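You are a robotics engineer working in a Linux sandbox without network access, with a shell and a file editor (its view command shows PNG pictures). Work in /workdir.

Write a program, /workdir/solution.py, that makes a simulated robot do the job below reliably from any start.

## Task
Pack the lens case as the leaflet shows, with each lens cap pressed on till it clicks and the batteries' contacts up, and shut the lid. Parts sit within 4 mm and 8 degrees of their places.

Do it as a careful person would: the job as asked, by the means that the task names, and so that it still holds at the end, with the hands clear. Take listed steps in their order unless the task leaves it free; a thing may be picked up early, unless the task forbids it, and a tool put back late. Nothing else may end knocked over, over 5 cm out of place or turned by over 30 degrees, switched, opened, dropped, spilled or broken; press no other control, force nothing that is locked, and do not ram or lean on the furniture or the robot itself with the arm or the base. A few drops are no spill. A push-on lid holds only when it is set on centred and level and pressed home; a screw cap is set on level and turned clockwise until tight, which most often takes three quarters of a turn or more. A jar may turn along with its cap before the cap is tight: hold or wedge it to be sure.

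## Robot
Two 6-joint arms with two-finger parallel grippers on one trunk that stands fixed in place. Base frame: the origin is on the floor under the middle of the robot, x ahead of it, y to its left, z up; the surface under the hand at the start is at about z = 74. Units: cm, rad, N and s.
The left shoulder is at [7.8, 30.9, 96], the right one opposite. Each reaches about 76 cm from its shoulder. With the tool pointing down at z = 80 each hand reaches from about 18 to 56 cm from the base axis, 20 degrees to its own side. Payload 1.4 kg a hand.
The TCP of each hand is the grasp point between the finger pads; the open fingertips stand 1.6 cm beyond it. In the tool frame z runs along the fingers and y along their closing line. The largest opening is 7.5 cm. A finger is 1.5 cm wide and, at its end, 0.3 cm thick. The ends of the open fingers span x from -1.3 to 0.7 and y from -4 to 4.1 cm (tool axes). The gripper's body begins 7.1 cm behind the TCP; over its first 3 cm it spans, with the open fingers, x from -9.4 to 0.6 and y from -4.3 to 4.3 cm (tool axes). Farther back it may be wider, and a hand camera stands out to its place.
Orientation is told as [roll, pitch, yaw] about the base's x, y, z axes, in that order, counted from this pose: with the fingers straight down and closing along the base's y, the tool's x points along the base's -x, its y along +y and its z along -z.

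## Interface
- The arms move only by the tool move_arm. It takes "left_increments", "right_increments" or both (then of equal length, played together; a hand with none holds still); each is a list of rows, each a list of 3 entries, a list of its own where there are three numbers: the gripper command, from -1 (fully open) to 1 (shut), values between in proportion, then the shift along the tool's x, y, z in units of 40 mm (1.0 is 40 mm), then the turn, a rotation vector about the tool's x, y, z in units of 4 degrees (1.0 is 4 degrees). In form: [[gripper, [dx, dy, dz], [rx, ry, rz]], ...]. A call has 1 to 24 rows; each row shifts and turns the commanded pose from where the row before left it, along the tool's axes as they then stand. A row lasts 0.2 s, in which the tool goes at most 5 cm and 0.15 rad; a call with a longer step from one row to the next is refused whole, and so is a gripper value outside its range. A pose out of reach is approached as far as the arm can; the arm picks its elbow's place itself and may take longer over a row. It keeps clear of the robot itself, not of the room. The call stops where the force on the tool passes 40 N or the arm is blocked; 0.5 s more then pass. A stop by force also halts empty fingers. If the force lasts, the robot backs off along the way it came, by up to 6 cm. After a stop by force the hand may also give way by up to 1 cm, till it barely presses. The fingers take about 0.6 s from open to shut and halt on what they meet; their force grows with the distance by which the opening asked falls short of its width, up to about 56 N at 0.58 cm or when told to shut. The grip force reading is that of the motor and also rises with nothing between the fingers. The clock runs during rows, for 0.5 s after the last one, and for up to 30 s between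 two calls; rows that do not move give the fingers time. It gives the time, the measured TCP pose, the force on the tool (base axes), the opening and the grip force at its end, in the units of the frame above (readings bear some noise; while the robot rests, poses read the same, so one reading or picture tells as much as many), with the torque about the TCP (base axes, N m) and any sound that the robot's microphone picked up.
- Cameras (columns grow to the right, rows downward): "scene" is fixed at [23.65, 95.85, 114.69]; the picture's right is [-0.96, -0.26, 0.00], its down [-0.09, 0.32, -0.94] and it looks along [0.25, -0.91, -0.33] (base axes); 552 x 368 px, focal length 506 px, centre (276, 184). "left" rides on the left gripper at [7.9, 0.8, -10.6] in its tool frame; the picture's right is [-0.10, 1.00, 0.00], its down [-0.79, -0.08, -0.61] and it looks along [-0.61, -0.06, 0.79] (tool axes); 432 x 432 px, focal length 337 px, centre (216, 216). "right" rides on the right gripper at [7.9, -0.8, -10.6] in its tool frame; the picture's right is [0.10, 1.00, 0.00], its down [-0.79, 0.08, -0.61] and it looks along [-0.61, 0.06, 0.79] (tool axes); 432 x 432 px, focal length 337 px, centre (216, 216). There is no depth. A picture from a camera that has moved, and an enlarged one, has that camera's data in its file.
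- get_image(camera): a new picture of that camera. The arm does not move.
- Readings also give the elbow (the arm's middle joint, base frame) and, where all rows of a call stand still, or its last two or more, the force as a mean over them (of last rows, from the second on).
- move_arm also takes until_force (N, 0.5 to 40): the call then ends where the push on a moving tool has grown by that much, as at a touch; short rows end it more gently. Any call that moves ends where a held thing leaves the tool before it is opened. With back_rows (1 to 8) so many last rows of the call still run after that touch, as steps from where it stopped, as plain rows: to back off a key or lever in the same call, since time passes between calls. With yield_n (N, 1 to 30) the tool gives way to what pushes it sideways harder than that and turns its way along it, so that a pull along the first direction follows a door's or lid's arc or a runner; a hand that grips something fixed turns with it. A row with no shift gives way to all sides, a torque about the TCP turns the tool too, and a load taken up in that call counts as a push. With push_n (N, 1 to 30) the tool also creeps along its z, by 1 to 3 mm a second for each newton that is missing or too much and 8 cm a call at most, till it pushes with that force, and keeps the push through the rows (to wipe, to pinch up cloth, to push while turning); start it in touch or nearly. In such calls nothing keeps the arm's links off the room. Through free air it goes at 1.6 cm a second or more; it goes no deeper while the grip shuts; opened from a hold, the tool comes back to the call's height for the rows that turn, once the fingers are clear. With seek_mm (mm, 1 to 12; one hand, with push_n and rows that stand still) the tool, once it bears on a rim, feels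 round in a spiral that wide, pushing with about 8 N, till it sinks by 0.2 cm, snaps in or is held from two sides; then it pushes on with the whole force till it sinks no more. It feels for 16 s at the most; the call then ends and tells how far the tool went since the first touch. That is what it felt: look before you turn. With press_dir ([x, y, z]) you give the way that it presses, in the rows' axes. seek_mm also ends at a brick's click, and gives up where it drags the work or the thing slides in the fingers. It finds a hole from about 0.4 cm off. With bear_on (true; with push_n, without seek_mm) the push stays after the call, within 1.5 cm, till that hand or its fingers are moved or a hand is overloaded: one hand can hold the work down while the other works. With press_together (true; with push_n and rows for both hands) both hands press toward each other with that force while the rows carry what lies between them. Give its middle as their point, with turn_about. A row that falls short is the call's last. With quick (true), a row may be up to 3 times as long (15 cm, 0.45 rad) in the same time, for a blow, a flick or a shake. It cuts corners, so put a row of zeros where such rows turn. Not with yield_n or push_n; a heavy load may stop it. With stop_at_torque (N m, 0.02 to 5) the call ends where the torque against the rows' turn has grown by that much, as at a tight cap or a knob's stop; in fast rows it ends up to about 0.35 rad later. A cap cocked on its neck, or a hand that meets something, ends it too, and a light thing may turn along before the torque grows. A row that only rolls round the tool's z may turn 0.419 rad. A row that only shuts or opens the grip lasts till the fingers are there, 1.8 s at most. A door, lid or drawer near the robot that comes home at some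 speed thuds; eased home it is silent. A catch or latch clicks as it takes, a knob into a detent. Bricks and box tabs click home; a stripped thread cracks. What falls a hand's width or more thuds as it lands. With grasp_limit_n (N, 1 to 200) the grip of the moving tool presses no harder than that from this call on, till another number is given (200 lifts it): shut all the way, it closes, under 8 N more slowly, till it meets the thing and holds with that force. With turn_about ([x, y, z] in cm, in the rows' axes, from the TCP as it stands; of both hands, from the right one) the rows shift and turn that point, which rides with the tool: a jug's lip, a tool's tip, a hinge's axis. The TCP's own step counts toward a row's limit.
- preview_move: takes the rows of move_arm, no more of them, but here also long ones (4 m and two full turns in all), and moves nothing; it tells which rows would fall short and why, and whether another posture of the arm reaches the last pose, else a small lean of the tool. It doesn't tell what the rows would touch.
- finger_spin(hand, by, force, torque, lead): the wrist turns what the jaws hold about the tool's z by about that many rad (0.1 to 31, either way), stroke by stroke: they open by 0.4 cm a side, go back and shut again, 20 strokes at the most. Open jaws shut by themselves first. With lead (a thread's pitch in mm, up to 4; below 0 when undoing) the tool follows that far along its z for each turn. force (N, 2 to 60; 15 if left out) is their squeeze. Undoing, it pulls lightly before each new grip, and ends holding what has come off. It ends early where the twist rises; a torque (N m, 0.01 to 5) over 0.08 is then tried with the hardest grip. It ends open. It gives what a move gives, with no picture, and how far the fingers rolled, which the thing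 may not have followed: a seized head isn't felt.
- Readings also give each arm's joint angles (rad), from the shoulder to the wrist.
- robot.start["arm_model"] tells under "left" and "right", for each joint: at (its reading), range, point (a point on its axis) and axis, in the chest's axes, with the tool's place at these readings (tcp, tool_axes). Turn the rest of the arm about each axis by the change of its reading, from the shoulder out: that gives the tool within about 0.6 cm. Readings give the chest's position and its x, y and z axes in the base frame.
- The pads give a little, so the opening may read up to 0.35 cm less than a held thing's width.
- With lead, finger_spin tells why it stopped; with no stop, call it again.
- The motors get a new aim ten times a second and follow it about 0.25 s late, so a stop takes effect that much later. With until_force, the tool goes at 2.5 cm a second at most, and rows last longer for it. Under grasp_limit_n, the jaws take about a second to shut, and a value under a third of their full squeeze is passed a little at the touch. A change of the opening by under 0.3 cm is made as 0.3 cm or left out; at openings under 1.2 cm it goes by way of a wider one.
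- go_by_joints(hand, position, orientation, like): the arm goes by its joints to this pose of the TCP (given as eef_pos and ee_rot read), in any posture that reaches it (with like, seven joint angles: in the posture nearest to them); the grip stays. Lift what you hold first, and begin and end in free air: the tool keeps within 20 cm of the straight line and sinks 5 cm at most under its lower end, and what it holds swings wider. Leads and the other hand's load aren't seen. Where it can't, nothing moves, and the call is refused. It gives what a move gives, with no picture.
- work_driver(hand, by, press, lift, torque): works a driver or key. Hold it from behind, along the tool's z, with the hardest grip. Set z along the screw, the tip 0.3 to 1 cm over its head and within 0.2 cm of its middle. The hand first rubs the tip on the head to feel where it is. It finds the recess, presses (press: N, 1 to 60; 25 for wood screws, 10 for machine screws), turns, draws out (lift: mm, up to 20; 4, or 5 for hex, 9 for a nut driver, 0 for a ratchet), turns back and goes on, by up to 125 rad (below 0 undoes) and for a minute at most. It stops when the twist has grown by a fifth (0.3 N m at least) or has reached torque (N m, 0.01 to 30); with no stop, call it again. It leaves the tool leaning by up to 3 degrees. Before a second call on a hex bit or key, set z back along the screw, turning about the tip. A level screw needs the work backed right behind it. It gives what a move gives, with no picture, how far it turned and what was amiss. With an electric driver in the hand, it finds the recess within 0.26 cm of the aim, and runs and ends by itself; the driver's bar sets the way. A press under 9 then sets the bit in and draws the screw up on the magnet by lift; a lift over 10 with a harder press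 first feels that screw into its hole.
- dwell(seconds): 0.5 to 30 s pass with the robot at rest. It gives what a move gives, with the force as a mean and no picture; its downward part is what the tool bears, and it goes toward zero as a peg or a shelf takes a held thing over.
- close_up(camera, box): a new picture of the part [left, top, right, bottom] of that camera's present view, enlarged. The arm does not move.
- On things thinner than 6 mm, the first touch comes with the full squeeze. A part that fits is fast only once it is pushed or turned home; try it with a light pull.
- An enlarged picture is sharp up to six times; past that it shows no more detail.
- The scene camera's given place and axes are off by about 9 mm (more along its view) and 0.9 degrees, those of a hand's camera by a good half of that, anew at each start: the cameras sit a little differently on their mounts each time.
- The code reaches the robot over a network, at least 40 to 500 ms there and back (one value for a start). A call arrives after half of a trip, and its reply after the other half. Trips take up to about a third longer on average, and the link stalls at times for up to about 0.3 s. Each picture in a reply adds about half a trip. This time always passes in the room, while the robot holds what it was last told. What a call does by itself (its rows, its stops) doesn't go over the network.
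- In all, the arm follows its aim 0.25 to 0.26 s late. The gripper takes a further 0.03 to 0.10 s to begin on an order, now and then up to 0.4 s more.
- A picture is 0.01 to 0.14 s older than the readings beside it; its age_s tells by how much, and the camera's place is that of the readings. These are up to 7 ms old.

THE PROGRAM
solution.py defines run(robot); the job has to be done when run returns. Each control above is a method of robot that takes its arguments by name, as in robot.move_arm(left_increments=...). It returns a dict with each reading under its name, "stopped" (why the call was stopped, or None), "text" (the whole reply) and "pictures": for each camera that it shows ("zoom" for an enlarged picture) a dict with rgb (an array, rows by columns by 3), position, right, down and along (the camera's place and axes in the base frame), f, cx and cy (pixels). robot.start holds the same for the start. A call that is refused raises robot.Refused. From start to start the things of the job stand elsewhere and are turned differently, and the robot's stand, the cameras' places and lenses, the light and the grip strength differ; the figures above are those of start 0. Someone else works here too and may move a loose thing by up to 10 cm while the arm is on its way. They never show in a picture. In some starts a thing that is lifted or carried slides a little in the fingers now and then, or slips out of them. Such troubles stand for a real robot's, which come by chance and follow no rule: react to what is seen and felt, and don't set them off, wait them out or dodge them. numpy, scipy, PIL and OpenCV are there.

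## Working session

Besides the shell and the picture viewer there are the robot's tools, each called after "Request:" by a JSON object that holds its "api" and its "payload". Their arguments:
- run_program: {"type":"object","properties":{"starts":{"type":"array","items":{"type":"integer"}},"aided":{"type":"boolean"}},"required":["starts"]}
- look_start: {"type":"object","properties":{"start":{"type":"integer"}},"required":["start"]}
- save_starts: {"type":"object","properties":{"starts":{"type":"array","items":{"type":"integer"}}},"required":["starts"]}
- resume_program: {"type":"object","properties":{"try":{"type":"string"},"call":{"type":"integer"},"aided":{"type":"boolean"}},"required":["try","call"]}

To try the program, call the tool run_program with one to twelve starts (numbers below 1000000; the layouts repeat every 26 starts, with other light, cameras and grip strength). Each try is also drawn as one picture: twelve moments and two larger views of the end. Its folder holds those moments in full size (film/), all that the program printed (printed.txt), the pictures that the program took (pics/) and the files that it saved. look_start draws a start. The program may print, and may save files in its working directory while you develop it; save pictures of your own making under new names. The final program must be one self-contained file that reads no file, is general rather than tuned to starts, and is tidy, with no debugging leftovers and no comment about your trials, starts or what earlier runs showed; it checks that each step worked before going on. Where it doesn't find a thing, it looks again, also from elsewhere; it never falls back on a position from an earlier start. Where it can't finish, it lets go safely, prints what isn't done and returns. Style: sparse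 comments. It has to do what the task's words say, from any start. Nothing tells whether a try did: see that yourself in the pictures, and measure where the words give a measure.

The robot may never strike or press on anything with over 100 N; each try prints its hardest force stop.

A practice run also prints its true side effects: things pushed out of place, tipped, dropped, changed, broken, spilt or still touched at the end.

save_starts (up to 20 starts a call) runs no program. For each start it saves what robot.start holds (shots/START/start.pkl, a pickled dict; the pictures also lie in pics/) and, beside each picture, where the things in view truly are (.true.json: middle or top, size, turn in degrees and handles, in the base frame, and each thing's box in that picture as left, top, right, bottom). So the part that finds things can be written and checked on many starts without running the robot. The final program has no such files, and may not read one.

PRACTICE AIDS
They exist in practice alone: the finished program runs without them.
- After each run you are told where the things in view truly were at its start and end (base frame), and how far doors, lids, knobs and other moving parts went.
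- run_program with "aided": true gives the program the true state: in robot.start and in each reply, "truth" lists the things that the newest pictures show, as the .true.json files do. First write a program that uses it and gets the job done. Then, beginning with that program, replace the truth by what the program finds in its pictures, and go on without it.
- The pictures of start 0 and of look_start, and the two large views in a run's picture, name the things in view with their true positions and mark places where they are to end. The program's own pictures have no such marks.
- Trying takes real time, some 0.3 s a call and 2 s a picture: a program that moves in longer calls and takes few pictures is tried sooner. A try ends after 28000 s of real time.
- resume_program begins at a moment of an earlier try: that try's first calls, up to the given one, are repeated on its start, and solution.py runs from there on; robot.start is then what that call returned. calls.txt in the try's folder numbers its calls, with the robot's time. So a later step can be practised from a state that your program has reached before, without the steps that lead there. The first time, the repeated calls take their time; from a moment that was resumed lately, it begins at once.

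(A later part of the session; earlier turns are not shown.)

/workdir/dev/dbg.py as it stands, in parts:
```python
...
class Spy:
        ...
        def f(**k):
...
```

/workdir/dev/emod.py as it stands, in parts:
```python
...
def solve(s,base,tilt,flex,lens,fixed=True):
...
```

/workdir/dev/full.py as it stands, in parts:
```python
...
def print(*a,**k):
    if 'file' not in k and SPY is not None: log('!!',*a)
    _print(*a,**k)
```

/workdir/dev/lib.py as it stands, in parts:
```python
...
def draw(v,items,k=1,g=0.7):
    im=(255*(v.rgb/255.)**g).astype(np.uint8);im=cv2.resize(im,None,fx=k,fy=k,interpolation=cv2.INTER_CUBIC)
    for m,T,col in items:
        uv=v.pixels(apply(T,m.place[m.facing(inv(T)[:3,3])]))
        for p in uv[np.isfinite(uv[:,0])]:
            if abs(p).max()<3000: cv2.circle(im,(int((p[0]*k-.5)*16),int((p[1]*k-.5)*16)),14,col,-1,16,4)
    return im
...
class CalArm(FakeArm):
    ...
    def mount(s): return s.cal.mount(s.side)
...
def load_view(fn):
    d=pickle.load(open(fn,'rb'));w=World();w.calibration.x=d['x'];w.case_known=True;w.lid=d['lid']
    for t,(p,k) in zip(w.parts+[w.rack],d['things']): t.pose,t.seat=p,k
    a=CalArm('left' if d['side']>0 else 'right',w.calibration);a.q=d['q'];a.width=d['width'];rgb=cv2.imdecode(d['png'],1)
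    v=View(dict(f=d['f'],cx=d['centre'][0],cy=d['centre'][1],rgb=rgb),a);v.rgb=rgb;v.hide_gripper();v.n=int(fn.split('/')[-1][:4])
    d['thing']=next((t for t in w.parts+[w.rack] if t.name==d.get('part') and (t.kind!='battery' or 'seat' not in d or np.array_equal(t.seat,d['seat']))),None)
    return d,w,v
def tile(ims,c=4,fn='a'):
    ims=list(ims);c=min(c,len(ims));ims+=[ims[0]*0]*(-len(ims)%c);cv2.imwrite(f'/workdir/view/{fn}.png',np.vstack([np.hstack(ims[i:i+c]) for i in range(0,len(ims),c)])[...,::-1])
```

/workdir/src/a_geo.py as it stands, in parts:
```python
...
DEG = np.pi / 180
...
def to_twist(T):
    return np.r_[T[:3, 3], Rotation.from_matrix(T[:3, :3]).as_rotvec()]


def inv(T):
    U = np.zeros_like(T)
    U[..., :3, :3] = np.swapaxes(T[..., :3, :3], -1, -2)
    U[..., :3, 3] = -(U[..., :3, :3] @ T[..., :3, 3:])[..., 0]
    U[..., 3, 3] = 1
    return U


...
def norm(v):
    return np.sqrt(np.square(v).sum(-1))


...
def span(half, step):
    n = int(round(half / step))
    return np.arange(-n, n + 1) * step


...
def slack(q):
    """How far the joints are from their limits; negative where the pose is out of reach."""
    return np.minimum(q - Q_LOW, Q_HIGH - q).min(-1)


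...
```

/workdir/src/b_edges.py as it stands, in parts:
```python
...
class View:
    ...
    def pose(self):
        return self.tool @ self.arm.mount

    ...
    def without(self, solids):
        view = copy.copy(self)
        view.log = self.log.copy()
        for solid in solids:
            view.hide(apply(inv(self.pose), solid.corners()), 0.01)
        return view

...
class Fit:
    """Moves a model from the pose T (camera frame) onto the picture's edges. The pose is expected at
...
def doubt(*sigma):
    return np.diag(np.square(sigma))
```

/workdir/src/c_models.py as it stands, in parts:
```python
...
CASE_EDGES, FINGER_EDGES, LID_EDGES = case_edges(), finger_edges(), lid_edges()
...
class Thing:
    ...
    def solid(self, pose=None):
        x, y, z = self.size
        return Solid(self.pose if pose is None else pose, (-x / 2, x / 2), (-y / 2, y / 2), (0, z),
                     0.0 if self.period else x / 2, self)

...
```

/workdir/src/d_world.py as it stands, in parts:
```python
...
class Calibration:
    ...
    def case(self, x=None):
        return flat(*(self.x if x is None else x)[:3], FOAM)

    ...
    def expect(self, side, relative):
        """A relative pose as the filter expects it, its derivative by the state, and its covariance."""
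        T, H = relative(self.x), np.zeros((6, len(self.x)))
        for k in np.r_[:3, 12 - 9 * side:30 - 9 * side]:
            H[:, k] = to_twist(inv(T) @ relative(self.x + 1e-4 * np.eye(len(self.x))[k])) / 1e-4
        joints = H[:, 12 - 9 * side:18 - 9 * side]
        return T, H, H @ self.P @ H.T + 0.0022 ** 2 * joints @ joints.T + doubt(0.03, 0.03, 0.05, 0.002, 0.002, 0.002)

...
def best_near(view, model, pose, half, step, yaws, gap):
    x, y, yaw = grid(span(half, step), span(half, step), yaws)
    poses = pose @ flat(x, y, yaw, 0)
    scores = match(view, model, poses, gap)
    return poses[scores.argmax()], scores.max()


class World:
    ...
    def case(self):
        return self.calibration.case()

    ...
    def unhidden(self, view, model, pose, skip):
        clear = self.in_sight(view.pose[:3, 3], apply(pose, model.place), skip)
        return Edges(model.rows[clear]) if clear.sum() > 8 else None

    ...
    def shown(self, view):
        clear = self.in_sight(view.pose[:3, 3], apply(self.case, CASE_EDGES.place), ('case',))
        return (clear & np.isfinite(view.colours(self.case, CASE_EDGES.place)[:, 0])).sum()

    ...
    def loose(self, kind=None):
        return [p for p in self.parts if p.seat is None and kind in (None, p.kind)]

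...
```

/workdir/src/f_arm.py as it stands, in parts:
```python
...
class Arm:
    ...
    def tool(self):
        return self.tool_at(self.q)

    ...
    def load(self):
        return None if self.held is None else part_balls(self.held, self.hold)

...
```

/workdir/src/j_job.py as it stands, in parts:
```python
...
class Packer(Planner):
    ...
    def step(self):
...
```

```bash
cd /workdir; cat dev/lib.py dev/sh.py; ls runs/031_start8/views | grep case | head -40 | tr '\n' ' '; grep -v '  hold\|refit\|  seat' runs/031_start8/log.txt | cut -c1-170 | tail -32
```

```text
import sys,glob,pickle,json,time
sys.path.insert(0,'/workdir/dev')
import numpy as np
from common import sheet,camR,load,loadpic
for _f in sorted(glob.glob('/workdir/src/[a-y]_*.py')): exec(compile(open(_f).read(),_f,'exec'))
np.set_printoptions(precision=3,suppress=True,linewidth=170)
SIDE={'left':1,'right':-1}
def rq(h,a):
    s=SIDE[h];return np.array([-s*a[0],a[1],a[3],a[4],-s*(a[5]-np.pi/2),-s*a[6]])
class FakeArm:
    def __init__(s,h): s.side=SIDE[h];s.name=h;s.dq=np.zeros(6);s.mount=camera_mount(s.side);s.q=np.zeros(6);s.width=7.5
    def tool_at(s,q): return fk(s.side,q+s.dq)
    def view(s,l):
        s.q=rq(s.name,l['read'][s.name+'_joint angles']);s.width=l['read'][s.name+'_gripper_width'];v=View(l['pic'],s);v.rgb=l['pic']['rgb'];return v
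def draw(v,items,k=1,g=0.7):
    im=(255*(v.rgb/255.)**g).astype(np.uint8);im=cv2.resize(im,None,fx=k,fy=k,interpolation=cv2.INTER_CUBIC)
    for m,T,col in items:
        uv=v.pixels(apply(T,m.place[m.facing(inv(T)[:3,3])]))
        for p in uv[np.isfinite(uv[:,0])]:
            if abs(p).max()<3000: cv2.circle(im,(int((p[0]*k-.5)*16),int((p[1]*k-.5)*16)),14,col,-1,16,4)
    return im
def survey_log(s):
    f=glob.glob(f'/workdir/runs/009_start{s}/log.pkl')+glob.glob(f'/workdir/runs/011_start{s}/log.pkl')
    return pickle.load(open(f[0],'rb')) if f else None
def truth_db():
    import os
    if os.path.exists('/workdir/dev/truth.json'): return {int(k):v for k,v in json.load(open('/workdir/dev/truth.json')).items()}
    D={}
    for s in range(26):
        th={}
        for t in load(s)[1]+[t for l in survey_log(s) or [] for t in l['truth']]: th[(t['name'],round(t['centre'][0]),round(t['centre'][1]))]=t
        D[s]=list(th.values())
    json.dump(D,open('/workdir/dev/truth.json','w'));return D
import copy
class CalArm(FakeArm):
    def __init__(s,h,cal): s.side=SIDE[h];s.name=h;s.cal=cal
    def tool_at(s,q): return s.cal.tool(s.side,q)
    @property
    def mount(s): return s.cal.mount(s.side)
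def true_case(th):
    c=[t for t in th if t['name']=='lens case'][0];return flat(*c['centre'][:2],c['yaw']*DEG,FOAM)@shift(y=1.3)
def surveyed(s,verbose=False):
    A=survey_log(s);w=World();V=[];w.F=[]
    for h in('right','left'):
        a=CalArm(h,w.calibration);L=[a.view(l) for l in A if l['cam']==h];m=copy.copy(L[0]);m.log=np.mean([x.log for x in L],0)
        if not w.see_fingers(m): print('no fingers',h)
        for v in L: v.hide_gripper()
        V+=L;w.F.append(m)
    return w,V
def tname(t): return {'lens':f'{t.colour}-ringed lens','cap':f'{t.colour} lens cap','battery':'camera battery','rack':'filter rack','filter':f'{t.colour} filter'}[t.kind]
def calibrated(s):
    w,V=surveyed(s);w.calibration.x,w.calibration.P,_=pickle.load(open(f'/tmp/cal{s}.pkl','rb'));w.case_known=True
    th=truth_db()[s];G=w.case@inv(true_case(th));T={}
    for t in th: T.setdefault(t['name'],[]).append(G@flat(*t['centre'][:2],t.get('yaw',0)*DEG))
    return w,V,T
def load_view(fn):
    d=pickle.load(open(fn,'rb'));w=World();w.calibration.x=d['x'];w.case_known=True;w.lid=d['lid']
    for t,(p,k) in zip(w.parts+[w.rack],d['things']): t.pose,t.seat=p,k
    a=CalArm('left' if d['side']>0 else 'right',w.calibration);a.q=d['q'];a.width=d['width'];rgb=cv2.imdecode(d['png'],1)
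    v=View(dict(f=d['f'],cx=d['centre'][0],cy=d['centre'][1],rgb=rgb),a);v.rgb=rgb;v.hide_gripper();v.n=int(fn.split('/')[-1][:4])
    d['thing']=next((t for t in w.parts+[w.rack] if t.name==d.get('part') and (t.kind!='battery' or 'seat' not in d or np.array_equal(t.seat,d['seat']))),None)
    return d,w,v
def tile(ims,c=4,fn='a'):
    ims=list(ims);c=min(c,len(ims));ims+=[ims[0]*0]*(-len(ims)%c);cv2.imwrite(f'/workdir/view/{fn}.png',np.vstack([np.hstack(ims[i:i+c]) for i in range(0,len(ims),c)])[...,::-1])
import sys,glob,cv2,numpy as np
d=sys.argv[1];a,b=int(sys.argv[2]),int(sys.argv[3]);pat=sys.argv[4] if len(sys.argv)>4 else ''
F=[f for f in sorted(glob.glob(f'/workdir/runs/{d}/dbg/*{pat}*.jpg')) if a<=int(f.split('/')[-1][:4])<=b][:12]
I=[cv2.imread(f) for f in F];c=min(4,len(I));I+=[I[0]*0]*(-len(I)%c)
cv2.imwrite('/workdir/view/a.png',np.vstack([np.hstack(I[i:i+c]) for i in range(0,len(I),c)]))
0092_case.pkl 0111_case.pkl 0123_case.pkl 0126_case.pkl 0155_case.pkl 0158_case.pkl 0178_case.pkl 0183_case.pkl 0200_case.pkl 0214_case.pkl 0221_case.pkl 0237_case.pkl 0294_case.pkl 0297_case.pkl 0317_case.pkl 0323_case.pkl 0339_case.pkl 0351_case.pkl 0360_case.pkl 0376_case.pkl 0387_case.pkl 0395_case.pkl 0415_case.pkl 0419_case.pkl 0443_case.pkl 0449_case.pkl 0469_case.pkl 0474_case.pkl 0499_case.pkl 0502_case.pkl 0517_case.pkl 0529_case.pkl 0534_case.pkl 0553_case.pkl 0568_case.pkl 0571_case.pkl 0586_case.pkl 0597_case.pkl 0602_case.pkl 0617_case.pkl [746 1559s] MOVE blue filter left tilt 32 cost 3.5 from [54.61 32.71] err 0.26 SEAT
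[762 1596s]   sight unseen 0 est [0.89 0.1  7.04] TRUE [0.51 0.12 6.9 ] yaw -1 tilt [9]
[767 1603s]   sight unseen 0 est [-0.1   0.08  3.98] TRUE [-0.09  0.08  3.9 ] yaw 0 tilt [1]
[771 1614s]   IN True h 0.00 [-1.8  1.5  1.6] TRUE [ 0.09 -0.04  0.  ] yaw 0 tilt [1]
[775 1619s] MOVE grey filter left tilt 16 cost 4.3 from [53.2  28.83] err 0.37 aside [ 32.41 -14.27]
[793 1664s] MOVE grey filter right tilt 16 cost 1.7 from [ 33.28 -14.84] err 1.13 SEAT
[798 1679s] !! the grey filter has moved
[798 1679s] RECOVER
[801 1684s] MOVE grey filter right tilt 16 cost 2.1 from [ 32.44 -13.74] err 0.41 SEAT
[813 1710s]   sight unseen 0 est [ 0.21 -0.13  7.11] TRUE [0.12 0.04 6.8 ] yaw 0 tilt [1]
[816 1715s]   sight unseen 0 est [ 0.08 -0.36  4.11] TRUE [0.12 0.04 3.5 ] yaw 0 tilt [2]
[821 1730s]   IN False h 3.15 [ 0.5 -0.1  5.3] TRUE [0.18 0.54 2.7 ] yaw -1 tilt [1]
[829 1739s]   sight unseen 0 est [-0.19 -0.16  3.83] TRUE [-0.26  0.18  3.2 ] yaw 0 tilt [3]
[832 1749s]   IN True h 0.41 [ 1.  -0.4  3.3] TRUE [0.02 0.05 0.  ] yaw 0 tilt [0]
[836 1754s] MOVE battery right tilt 32 cost 2.9 from [ 47.39 -30.29] err 0.2 SEAT
[850 1779s]   sight unseen 0 est [0.2  0.1  7.05] TRUE [-0.26  0.05  7.1 ] yaw 0 tilt [2, 0]
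[853 1782s]   sight unseen 0 est [-0.24  0.01  4.39] TRUE [-0.37 -0.04  4.4 ] yaw 0 tilt [1, 0]
[856 1791s]   IN True h -0.03 [-0.8  0.4  2.5] TRUE [0.04 0.02 0.  ] yaw 0 tilt [1, 0]
[860 1796s] MOVE battery right tilt 40 cost 4.2 from [ 41.91 -20.56] err 0.14 SEAT
[873 1818s]   sight unseen 0 est [-0.09  0.26  6.89] TRUE [-6.76  0.02  0.  ] yaw 0 tilt [0, 0]
[876 1821s]   sight unseen 0 est [-0.21  0.1   3.81] TRUE [-0.22  0.03  3.8 ] yaw 0 tilt [0, 0]
[881 1834s]   IN False h 2.48 [-6.3 -2.2  3. ] TRUE [0.07 0.   2.6 ] yaw 0 tilt [0, 1]
[888 1842s]   sight unseen 0 est [-0.24 -0.14  4.02] TRUE [-0.15 -0.18  4.  ] yaw 0 tilt [0, 0]
[893 1855s]   IN False h 2.71 [-2.2 -0.3  0.2] TRUE [ 0.77 -0.07  2.6 ] yaw 0 tilt [0, 3]
[899 1861s]   sight unseen 0 est [ 0.02 -0.06  4.25] TRUE [ 0.06 -0.1   4.2 ] yaw 0 tilt [0, 1]
[904 1874s]   IN False h 2.72 [1.5 0.7 2.5] TRUE [ 1.28 -0.03  2.6 ] yaw 0 tilt [0, 4]
[910 1880s]   sight unseen 0 est [ 0.25 -0.23  3.65] TRUE [ 0.24 -0.32  3.6 ] yaw 0 tilt [0, 1]
[914 1890s]   IN True h 0.28 [-0.7 -0.8  0.6] TRUE [-0.02  0.01  0.3 ] yaw 0 tilt [0, 2]
[918 1895s] MOVE lid left 0 0.9 [-15.5  -15.     0.     0.3    0.    -0.2    0.45   1.57]
[926 1924s] TEXT heard: thud
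[929 1932s]   lid 0.0 [-0.0]
[931 1938s] END cpu 234
```

```bash
cd /workdir/dev; cat > t.py <<'E'
from lib import *
ims=[]
for n in (178,183,294,499,502,529,534,597):
    d,w,v=load_view(f'/workdir/runs/031_start8/views/{n:04d}_case.pkl')
    im=draw(v,[(CASE_EDGES,inv(v.pose)@w.case,(255,0,255))]);cv2.putText(im,f'{n} {w.shown(v)}',(4,424),0,0.5,(255,255,0),1,16);ims.append(im)
tile(ims)
E
python t.py
```

```text
(no output)
```

View /workdir/view/a.png

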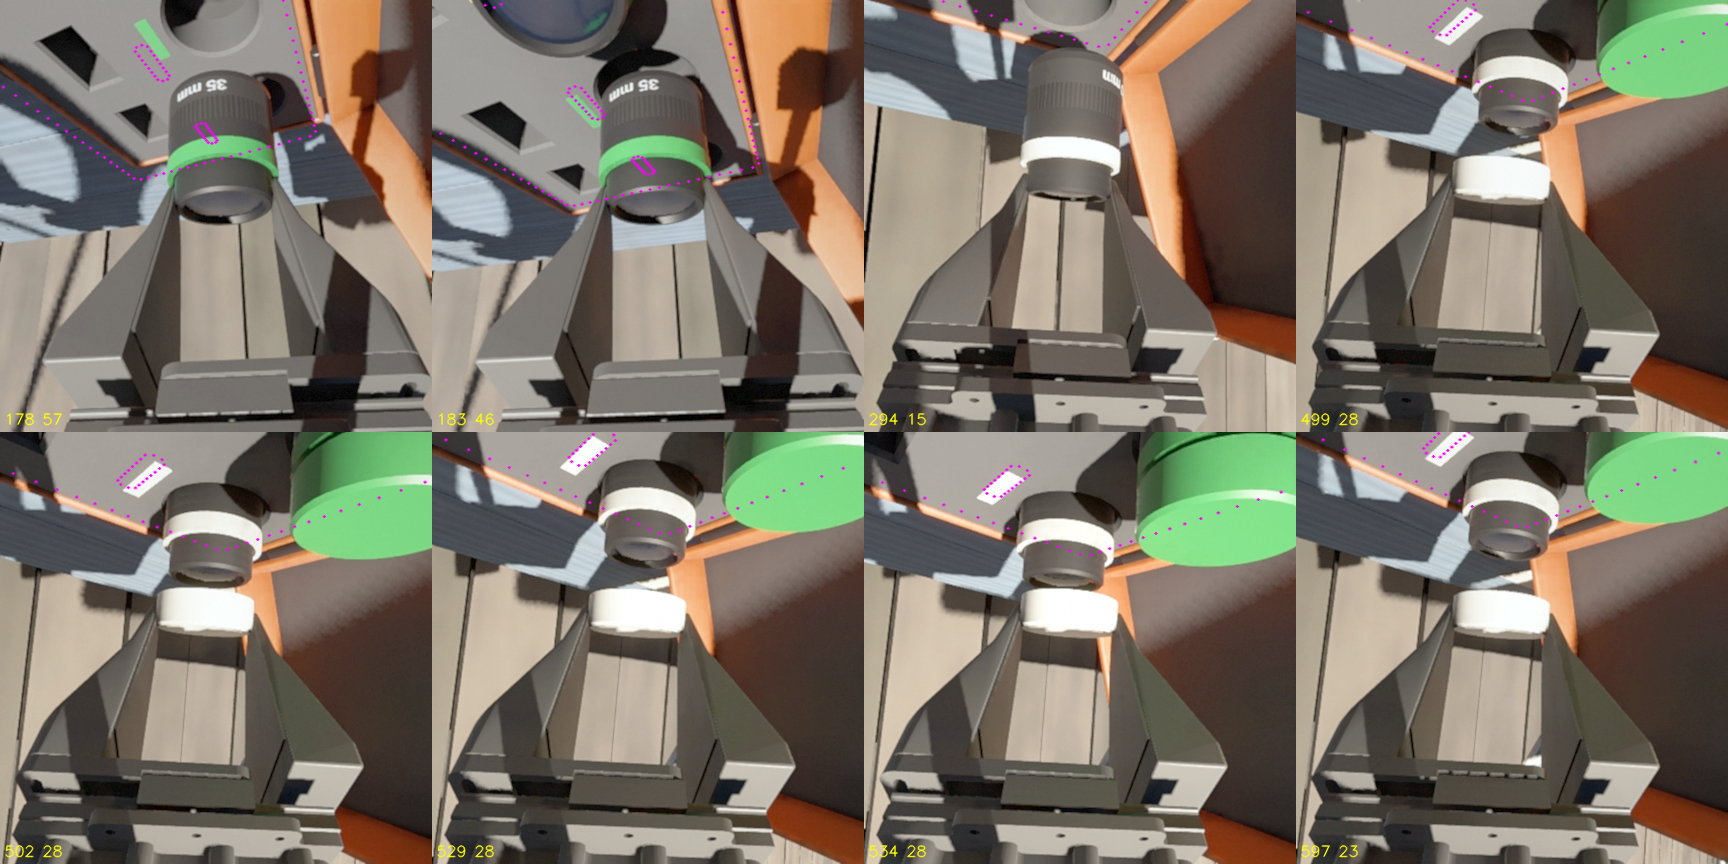

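```bash
cd /workdir/dev; cat > t.py <<'E'
from lib import *
import os
for fn in sorted(glob.glob('/workdir/runs/03[1-9]*/views/*_case.pkl')+glob.glob('/workdir/runs/02[89]*/views/*_case.pkl')):
    d=pickle.load(open(fn,'rb'))
    if d['case'] is not None: continue
    d,w,v=load_view(fn);run=fn.split('/views')[0]
    st=[f for f in glob.glob(run+'/state*.pkl') if int(f.split('state')[-1][:-4])<=v.n];st=max(st,key=lambda f:int(f.split('state')[-1][:-4]))
    w.calibration.P=pickle.load(open(st,'rb'))['P']
    held=[t for t in w.loose() if t.pose is not None and norm(t.pose[:3,3]-v.tool[:3,3])<8]
    v=v.without([t.solid() for t in held])
    cal=w.calibration;side=v.arm.side
    T,H,S=cal.expect(side, lambda x: inv(cal.tool(side, v.q, x) @ cal.mount(side, x)) @ cal.case(x))
    model=w.unhidden(v,CASE_EDGES,w.case,('case',))
    start,sc=best_near(v,model,w.case,1.6,0.2,span(0.05,0.025),0.22)
    S2=S*4+doubt(0.3,0.3,0.3,0.005,0.005,0.005)
    fit=Fit(v,model,inv(v.pose)@start,(0.5,0.3,0.15,0.08),S2,T)
    ch=to_twist(inv(T)@fit.pose)
    print(fn.split('/')[3],v.n,[t.name for t in held],'shown',w.shown(v),'sd',np.sqrt(np.diag(S))[:3],'sc %.2f sup %.2f n %d lab %d'%(sc,fit.support,fit.count,(model.step[fit.index].sum(1)>0).sum()),ch[:3],ch[3:]/DEG,'chi %.0f'%(ch@np.linalg.solve(S,ch)))
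E
python t.py
```

```text
028_start0 283 ['green lens'] shown 21 sd [0.154 0.13  0.132] sc 0.23 sup 0.45 n 10 lab 0 [-0.002  0.108  0.18 ] [ 0.097  0.098 -0.048] chi 3
028_start2 316 ['white cap'] shown 67 sd [0.132 0.132 0.135] sc 0.57 sup 0.97 n 64 lab 6 [ 0.173 -0.029 -0.041] [0.053 0.076 0.1  ] chi 4
028_start2 319 ['white cap'] shown 65 sd [0.132 0.132 0.134] sc 0.53 sup 0.94 n 61 lab 10 [ 0.202 -0.084 -0.082] [ 0.088 -0.034  0.197] chi 4
028_start4 261 ['green lens'] shown 25 sd [0.151 0.139 0.163] sc 0.28 sup 1.00 n 25 lab 20 [-0.004  0.056  0.149] [ 0.211  0.078 -0.049] chi 1
028_start4 373 ['green cap'] shown 49 sd [0.118 0.135 0.137] sc 0.43 sup 0.92 n 45 lab 11 [ 0.149 -0.058 -0.076] [ 0.005 -0.225  0.102] chi 2
028_start6 253 ['white lens'] shown 14 sd [0.142 0.133 0.143] sc 0.17 sup 0.76 n 13 lab 1 [-0.112  0.907  0.457] [ 0.75  -0.453  0.373] chi 49
029_start12 208 ['white lens'] shown 26 sd [0.133 0.136 0.135] sc 0.31 sup 0.96 n 26 lab 13 [0.329 0.046 0.126] [ 0.202 -0.396 -0.202] chi 7
029_start13 157 ['white lens'] shown 27 sd [0.128 0.133 0.13 ] sc 0.31 sup 0.86 n 24 lab 13 [ 0.258  0.117 -0.048] [ 0.294 -0.278 -0.14 ] chi 9
029_start15 330 ['white cap'] shown 28 sd [0.138 0.117 0.144] sc 0.33 sup 0.97 n 28 lab 17 [0.102 0.201 0.083] [ 0.528  0.212 -0.01 ] chi 10
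029_start7 229 ['white lens'] shown 11 sd [0.106 0.149 0.124] sc 0.14 sup 0.82 n 9 lab 0 [0.11  0.161 0.158] [ 0.171  0.022 -0.159] chi 4
031_start8 178 ['green lens'] shown 57 sd [0.141 0.151 0.164] sc 0.27 sup 0.98 n 54 lab 20 [-0.576  0.366 -0.91 ] [ 1.213  1.098 -0.014] chi 46
031_start8 183 ['green lens'] shown 46 sd [0.137 0.148 0.165] sc 0.44 sup 0.96 n 45 lab 9 [ 0.269 -0.237  0.225] [ 0.005 -0.411 -0.147] chi 14
031_start8 214 ['green lens'] shown 51 sd [0.181 0.192 0.163] sc 0.17 sup 0.28 n 13 lab 0 [ 0.222  1.404 -0.188] [0.343 0.229 0.366] chi 65
031_start8 221 ['green lens'] shown 46 sd [0.18  0.192 0.164] sc 0.47 sup 0.98 n 46 lab 8 [0.62  0.104 0.177] [-0.093 -0.349  0.093] chi 14
031_start8 294 ['white lens'] shown 15 sd [0.184 0.234 0.168] sc 0.19 sup 0.75 n 12 lab 1 [0.199 1.283 0.433] [ 0.505 -0.194  0.544] chi 34
031_start8 317 ['green lens'] shown 55 sd [0.156 0.173 0.163] sc 0.48 sup 0.96 n 53 lab 18 [ 0.788 -0.434  0.371] [ 0.202 -0.677 -0.295] chi 60
031_start8 323 ['green lens'] shown 46 sd [0.153 0.17  0.164] sc 0.48 sup 1.00 n 47 lab 9 [ 0.465 -0.078  0.2  ] [ 0.227 -0.521 -0.204] chi 20
031_start8 351 ['green lens'] shown 56 sd [0.173 0.198 0.162] sc 0.13 sup 0.09 n 5 lab 1 [ 0.015 -0.107  0.153] [-0.131 -0.18  -0.177] chi 1
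031_start8 360 ['green lens'] shown 53 sd [0.171 0.196 0.163] sc 0.44 sup 0.98 n 46 lab 8 [0.717 0.135 0.186] [ 0.198 -0.504  0.273] chi 25
031_start8 499 ['white cap'] shown 28 sd [0.117 0.144 0.155] sc 0.33 sup 0.83 n 25 lab 19 [0.089 0.276 0.14 ] [ 0.123 -0.056  0.313] chi 7
031_start8 502 ['white cap'] shown 28 sd [0.115 0.143 0.154] sc 0.31 sup 0.93 n 26 lab 20 [0.101 0.303 0.077] [ 0.095 -0.182  0.243] chi 8
031_start8 529 ['white cap'] shown 28 sd [0.153 0.212 0.154] sc 0.32 sup 0.93 n 28 lab 20 [ 0.339 -0.108  0.179] [ 0.17  -0.219 -0.037] chi 6
031_start8 534 ['white cap'] shown 28 sd [0.152 0.211 0.154] sc 0.31 sup 0.86 n 24 lab 18 [ 0.337 -0.069  0.12 ] [ 0.109 -0.16  -0.006] chi 6
031_start8 568 ['white cap'] shown 18 sd [0.167 0.215 0.154] sc 0.26 sup 0.90 n 18 lab 11 [ 0.27  -0.099  0.16 ] [ 0.299 -0.013 -0.137] chi 6
031_start8 571 ['white cap'] shown 28 sd [0.165 0.215 0.154] sc 0.31 sup 0.93 n 26 lab 20 [ 0.385 -0.24   0.038] [ 0.093 -0.224 -0.203] chi 6
031_start8 597 ['white cap'] shown 23 sd [0.166 0.189 0.154] sc 0.32 sup 0.96 n 25 lab 16 [0.163 0.186 0.126] [ 0.146 -0.032  0.302] chi 5
031_start8 602 ['white cap'] shown 28 sd [0.162 0.188 0.155] sc 0.31 sup 0.93 n 26 lab 20 [0.258 0.08  0.133] [ 0.177 -0.263  0.062] chi 5
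031_start8 628 ['white cap'] shown 22 sd [0.144 0.209 0.154] sc 0.28 sup 0.88 n 21 lab 13 [ 0.033 -0.042  0.251] [-0.095 -0.069  0.231] chi 5
031_start8 631 ['white cap'] shown 29 sd [0.141 0.208 0.153] sc 0.26 sup 0.86 n 24 lab 20 [ 0.303 -0.164  0.141] [-0.159 -0.271  0.013] chi 7
031_start8 658 ['white cap'] shown 28 sd [0.14  0.201 0.153] sc 0.23 sup 0.50 n 16 lab 9 [-0.057  0.811  0.2  ] [ 0.004 -0.151  0.704] chi 19
031_start8 661 ['white cap'] shown 29 sd [0.138 0.2   0.153] sc 0.24 sup 0.47 n 14 lab 6 [-0.102  0.742  0.211] [-0.135 -0.145  0.867] chi 19
031_start8 691 ['white cap'] shown 29 sd [0.162 0.206 0.153] sc 0.23 sup 0.86 n 25 lab 19 [ 0.302 -0.137  0.116] [-0.068 -0.247 -0.098] chi 4
031_start8 709 ['white cap'] shown 29 sd [0.162 0.206 0.153] sc 0.24 sup 0.43 n 13 lab 6 [-0.101  0.527  0.248] [-0.079 -0.286  0.631] chi 11
```

```bash
cd /workdir; grep -A1 '^\(17[5-9]\|18[0-2]\|21[1-3]\|34[7-9]\|35[0-9]\) ' runs/031_start8/trace.txt | grep -v '^    \|^--' | cut -c1-150; sed -n 346,356p runs/031_start8/calls.txt | cut -c1-200; python - <<'E'
import json
for l in open('/workdir/runs/031_start8/truth.jsonl'):
    n,t,th=json.loads(l)
    if 346<=n<=356: print(n,t,[(x['centre'],x['tilt']) for x in th if x['name'].startswith('green-r')])
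E
```

```text
176 411.3 left 24 at [ 56.85   4.48 101.14] off [-0.14  0.14  0.1 ] F [-4.3  3.  -2.6] w 4.0 {}
177 413.9 left 9 at [57.41  2.32 87.83] off [-0.01  0.25  0.39] F [ 8.4 -4.7  0.9] w 4.0 {}
180 417.5 left 4 at [57.39  2.18 84.61] off [-0.08  0.12 -0.28] F [-3.3  1.3 -1.9] w 4.0 {}
181 418.6 left 1 at [57.68  2.02 85.12] off [ 0.25 -0.07  0.25] F [11.4 -6.2 -1.4] w 4.0 {}
182 419.7 left 1 at [57.53  2.06 84.8 ] off [ 0.27 -0.06  0.09] F [ 1.4 -0.4 -0.8] w 4.0 {}
185 422.9 left 2 at [57.53  2.06 84.79] off [-0.01  0.   -0.01] F [ 2.   0.3 -1.8] w 4.0 {}
212 488.4 left 24 at [58.91  4.16 96.58] off [-0.17  0.3   0.44] F [-0.8  2.2 -1.1] w 4.0 {}
213 490.3 left 5 at [56.96  2.41 86.8 ] off [-0.26  0.57 -0.72] F [ 9.1 -4.8  0.5] w 4.0 {}
216 494.0 left 4 at [58.17  1.25 87.61] off [ 0.95 -0.55  2.43] F [-14.6   9.8  -2.1] w 4.0 {}
347 768.4 left 6 at [42.54 23.43 81.75] off [-0.63  0.12 -0.77] F [ 4.4 -0.3 -3.5] w 4.0 {}
349 775.5 left 24 at [ 65.74  15.72 104.07] off [-0.23  0.05 -0.76] F [ 8.8 -1.3  1.5] w 4.0 {}
350 779.8 left 17 at [56.77  2.35 86.14] off [-0.55  0.52 -1.23] F [ 6.1 -3.7 -1.2] w 4.0 {}
353 783.2 left 3 at [58.43  1.22 87.78] off [ 1.16 -0.59  2.66] F [-11.1   6.9  -2.3] w 4.0 {}
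354 784.9 left 4 at [57.67  1.66 86.72] off [ 0.36 -0.15  1.7 ] F [-12.8   7.2   0.1] w 4.0 {}
355 786.5 left 3 at [57.2   1.89 83.86] off [-0.17  0.08 -1.05] F [-0.4  0.1  2. ] w 4.0 {}
356 787.9 left 3 at [57.19  1.9  83.88] off [-0.18  0.09 -1.04] F [-0.6 -0.1 -0.1] w 4.0 {}
357 789.5 left 3 at [56.93  2.   83.91] off [-0.44  0.19 -0.99] F [ 0.6 -1.2 -2. ] w 4.0 {}
358 791.0 left 3 at [57.17  1.68 84.95] off [-0.18 -0.12  0.02] F [13.2 -7.4 -1. ] w 4.0 {}
359 792.1 left 1 at [57.38  1.87 85.05] off [0.08 0.08 0.1 ] F [-2.3  1.7 -3. ] w 4.0 {}
362 795.3 left 2 at [57.34  1.87 85.01] off [-0.04 -0.   -0.05] F [ 1.  -1.1 -2. ] w 4.0 {}
346 766.2 s move_arm
347 768.4 s move_arm
348 768.8 s close_up
349 775.5 s move_arm
350 779.8 s move_arm
351 780.2 s get_image
352 780.9 s close_up
353 783.2 s move_arm
354 784.9 s move_arm
355 786.5 s move_arm
356 787.9 s move_arm
346 766.2 [([42.2, 23.3, 76.7], 0)]
347 768.4 [([41.5, 23.4, 78.4], 2)]
348 768.4 [([41.5, 23.4, 78.4], 2)]
349 775.5 [([66.9, 16.4, 101.2], 42)]
350 779.8 [([59.1, 1.0, 90.1], 7)]
351 779.8 [([59.1, 1.0, 89.7], 7)]
352 779.8 [([58.6, 1.2, 88.2], 6)]
353 783.2 [([54.1, 3.7, 81.4], 1)]
354 784.9 [([54.5, 3.5, 80.4], 3)]
355 786.5 [([56.1, 2.4, 80.3], 1)]
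356 787.9 [([56.1, 2.4, 80.3], 1)]
```

```bash
cd /workdir; ls runs/031_start8/pics | grep '^3[45]' | tr '\n' ' '; python - <<'E'
import cv2,glob,json,numpy as np
F=[f for f in sorted(glob.glob('/workdir/runs/031_start8/pics/*.png')) if 349<=int(f.split('/')[-1].split('_')[0])<=360 and ('left' in f or 'zoom' in f)][:8]
I=[]
for f in F:
    im=cv2.resize(cv2.imread(f),(432,432));j=json.load(open(f[:-4]+'.json'));cv2.putText(im,f.split('/')[-1]+' '+str(j.get('age_s')),(4,424),0,0.5,(0,255,255),1,16);I.append(im)
if I:
    I+=[I[0]*0]*(-len(I)%4);cv2.imwrite('/workdir/view/a.png',np.vstack([np.hstack(I[i:i+4]) for i in range(0,len(I),4)]))
print(F)
E
ls runs/031_start8 runs/031_start8/pics | head -20
```

```text
340_zoom.json 340_zoom.png 348_zoom.json 348_zoom.png 352_zoom.json 352_zoom.png 357_zoom.json 357_zoom.png ['/workdir/runs/031_start8/pics/352_zoom.png', '/workdir/runs/031_start8/pics/357_zoom.png', '/workdir/runs/031_start8/pics/360_left.png']
runs/031_start8:
calls.txt
dbg
film
film.png
log.txt
pics
printed.txt
solution.py
state111.pkl
state139.pkl
state166.pkl
state200.pkl
state237.pkl
state259.pkl
state278.pkl
state305.pkl
state339.pkl
state376.pkl
state404.pkl
```

```bash
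cd /workdir/dev; cat > t.py <<'E'
from lib import *
ims=[]
for n in ('0214_case','0215_hold','0221_case','0317_case','0351_case','0352_hold','0360_case','0361_hold'):
    d,w,v=load_view(f'/workdir/runs/031_start8/views/{n}.pkl')
    im=draw(v,[(CASE_EDGES,inv(v.pose)@w.case,(255,0,255))]);cv2.putText(im,f'{n} {v.q}',(4,424),0,0.4,(255,255,0),1,16);ims.append(im)
    print(n,v.q,slack(v.q),v.tool[:3,3],[(x['centre'],x['tilt']) for x in d['truth'] if x['name'].startswith('green-r')])
tile(ims)
E
python t.py
```

```text
0214_case [-0.506  1.193  0.462  1.098 -0.156 -0.311] 0.0017661433491407696 [56.956  2.406 86.799] [([57.3, 2.3, 85.6], 1)]
0215_hold [-0.506  1.193  0.462  1.098 -0.156 -0.311] 0.0017661433491407696 [56.956  2.406 86.799] [([55.8, 3.1, 83.3], 3)]
0221_case [-0.513  1.09   0.742  0.857 -0.16  -0.325] 0.28195868806772995 [57.364  1.736 85.299] [([56.3, 2.2, 81.6], 0)]
0317_case [-0.503  1.13   0.556  1.011 -0.152 -0.322] 0.09649444574283761 [57.66   2.101 87.951] [([56.3, 2.9, 84.2], 0)]
0351_case [-0.507  1.259  0.349  1.169 -0.153 -0.322] -0.11144479685342151 [56.767  2.353 86.143] [([59.1, 1.0, 89.7], 7)]
0352_hold [-0.507  1.259  0.349  1.169 -0.153 -0.322] -0.11144479685342151 [56.767  2.353 86.143] [([58.6, 1.2, 88.2], 6)]
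0360_case [-0.509  1.115  0.697  0.893 -0.151 -0.322] 0.23737739003674807 [57.381  1.868 85.051] [([56.1, 2.3, 81.4], 1)]
0361_hold [-0.509  1.115  0.697  0.893 -0.151 -0.322] 0.23737739003674807 [57.381  1.868 85.051] [([56.1, 2.3, 81.4], 1)]
```

View /workdir/view/a.png

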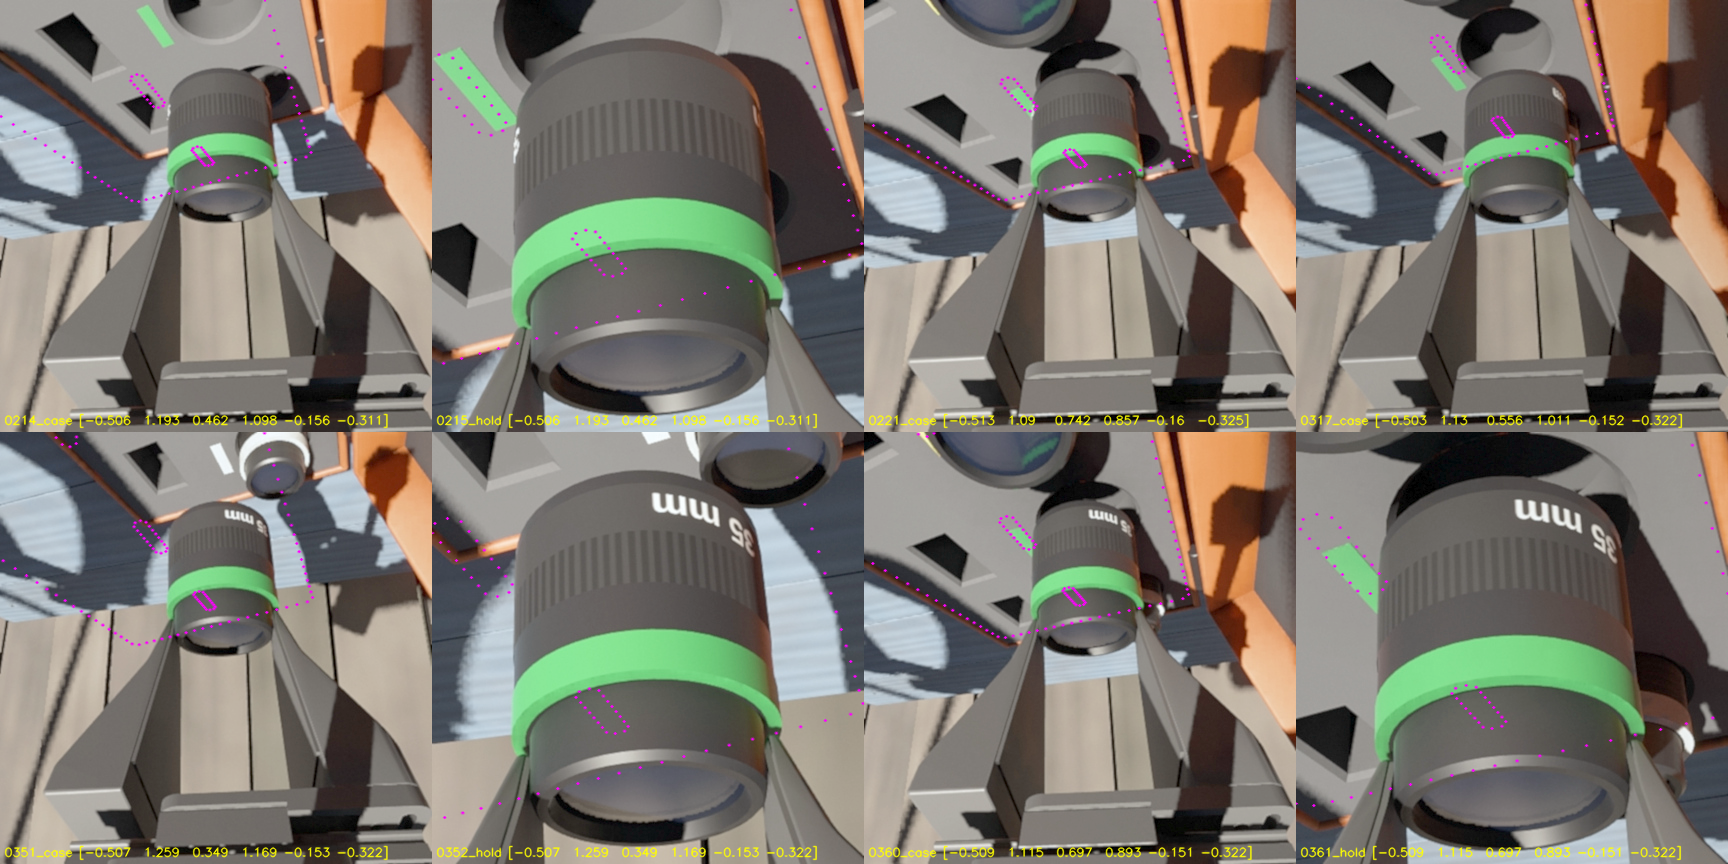

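```bash
cd /workdir; awk '$1>=872 && $1<=914' runs/031_start8/trace.txt | cut -c1-130; cd dev; python - <<'E'
from lib import *
for n in ('0875_case','0887_case','0709_case','0815_case'):
    d,w,v=load_view(f'/workdir/runs/031_start8/views/{n}.pkl');print(n,v.q)
E
```

```text
874 1821.3 right 4 at [64.38 -5.81 84.12] off [-0.16  0.03 -0.17] F [ 4.4  1.7 -0.2] w 2.12 {}
877 1824.4 right 3 at [64.65 -5.87 84.  ] off [0.07 0.03 0.24] F [-10.9  -5.6  -0.8] w 2.12 {}
878 1825.6 right 1 at [64.62 -5.94 83.65] off [ 0.02 -0.05 -0.17] F [-10.9  -5.1  -0.9] w 2.12 {}
879 1828.6 right 10 at [64.78 -5.88 82.86] off [0.2  0.02 1.35] F [0.5 0.9 3.7] w 2.12 {}
880 1831.5 right 10 at [64.77 -5.86 82.85] off [0.19 0.04 1.34] F [-4.7 -1.4  2.3] w 2.12 {}
881 1834.5 right 10 at [64.72 -5.9  82.77] off [ 0.14 -0.    1.26] F [-6.3 -2.2  3. ] w 2.12 {}
882 1836.2 right 4 at [64.93 -5.84 83.2 ] off [0.22 0.06 0.42] F [1.9 1.6 0.6] w 2.12 {}
883 1838.1 right 5 at [64.92 -5.88 84.17] off [-0.01 -0.04 -0.32] F [-0.9 -0.2 -1.2] w 2.12 {}
885 1840.4 right 2 at [64.65 -5.83 84.89] off [0.15 0.07 0.37] F [13.1  6.3 -1.2] w 2.12 {}
886 1841.7 right 2 at [64.46 -6.04 84.46] off [-0.04 -0.14 -0.06] F [-0.2  0.4  0. ] w 2.12 {}
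889 1845.0 right 4 at [64.56 -5.94 83.66] off [-0.01 -0.04 -0.2 ] F [ 1.1  0.5 -0.1] w 2.12 {}
890 1846.1 right 1 at [64.55 -5.92 83.67] off [-0.02 -0.01 -0.14] F [-1.9 -1.3 -1.9] w 2.12 {}
891 1849.0 right 10 at [65.08 -5.63 83.11] off [0.52 0.29 1.49] F [2.  0.5 2.1] w 2.12 {}
892 1851.9 right 10 at [65.1  -5.76 83.1 ] off [0.55 0.16 1.47] F [-2.4 -0.6  0.4] w 2.12 {}
893 1854.7 right 10 at [65.19 -5.81 83.1 ] off [0.64 0.11 1.47] F [-2.2 -0.3  0.2] w 2.12 {}
894 1856.4 right 4 at [65.27 -5.92 83.24] off [ 0.08 -0.11  0.14] F [-7.7 -3.7 -1.3] w 2.12 {}
895 1858.4 right 5 at [65.3  -5.84 84.6 ] off [0.03 0.08 0.  ] F [ 0.4  0.5 -0.5] w 2.12 {}
897 1860.6 right 2 at [64.62 -6.02 84.65] off [ 0.05 -0.11  0.24] F [-7.2 -2.3 -1.5] w 2.12 {}
900 1864.0 right 4 at [64.8  -5.83 84.58] off [0.01 0.09 0.73] F [-1.6 -1.  -0.1] w 2.12 {}
901 1865.3 right 2 at [64.8  -5.94 83.68] off [ 0.   -0.02 -0.17] F [-2.6 -0.9 -0.9] w 2.12 {}
902 1868.2 right 10 at [65.55 -5.81 83.02] off [0.77 0.12 1.41] F [-8.8 -4.4  2.3] w 2.12 {}
903 1871.2 right 10 at [65.64 -5.71 83.08] off [0.87 0.22 1.46] F [-2.5 -1.5  1.3] w 2.12 {}
904 1874.1 right 10 at [65.68 -5.66 83.09] off [0.91 0.27 1.47] F [1.5 0.7 2.5] w 2.12 {}
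905 1875.9 right 4 at [65.75 -5.69 83.16] off [ 0.07 -0.03  0.08] F [-1.1 -0.7 -0.8] w 2.12 {}
906 1877.5 right 4 at [65.68 -5.67 84.03] off [-0.07  0.02 -0.53] F [-6.1 -2.9 -1.5] w 2.12 {}
908 1880.0 right 3 at [64.86 -6.03 84.11] off [ 0.08 -0.11 -0.29] F [ 1.5  0.5 -1. ] w 2.12 {}
911 1883.1 right 3 at [64.37 -6.06 83.85] off [-0.   -0.18 -0.04] F [ 4.   1.3 -0.6] w 2.12 {}
912 1884.2 right 1 at [64.35 -5.84 83.88] off [-0.02  0.08  0.03] F [-3.9 -2.3 -1.7] w 2.12 {}
913 1887.1 right 10 at [64.42 -5.82 82.27] off [0.05 0.06 0.62] F [-7.7 -3.8 -0.1] w 2.12 {}
914 1889.7 right 8 at [64.51 -5.82 80.71] off [0.15 0.06 0.96] F [-0.7 -0.8  0.6] w 2.12 {}
0875_case [0.431 1.143 0.726 0.622 0.162 0.227]
0887_case [0.429 1.136 0.726 0.625 0.168 0.226]
0709_case [0.512 1.228 0.67  0.434 0.026 0.036]
0815_case [ 0.467  1.05   0.77   1.255 -0.3   -1.225]
```

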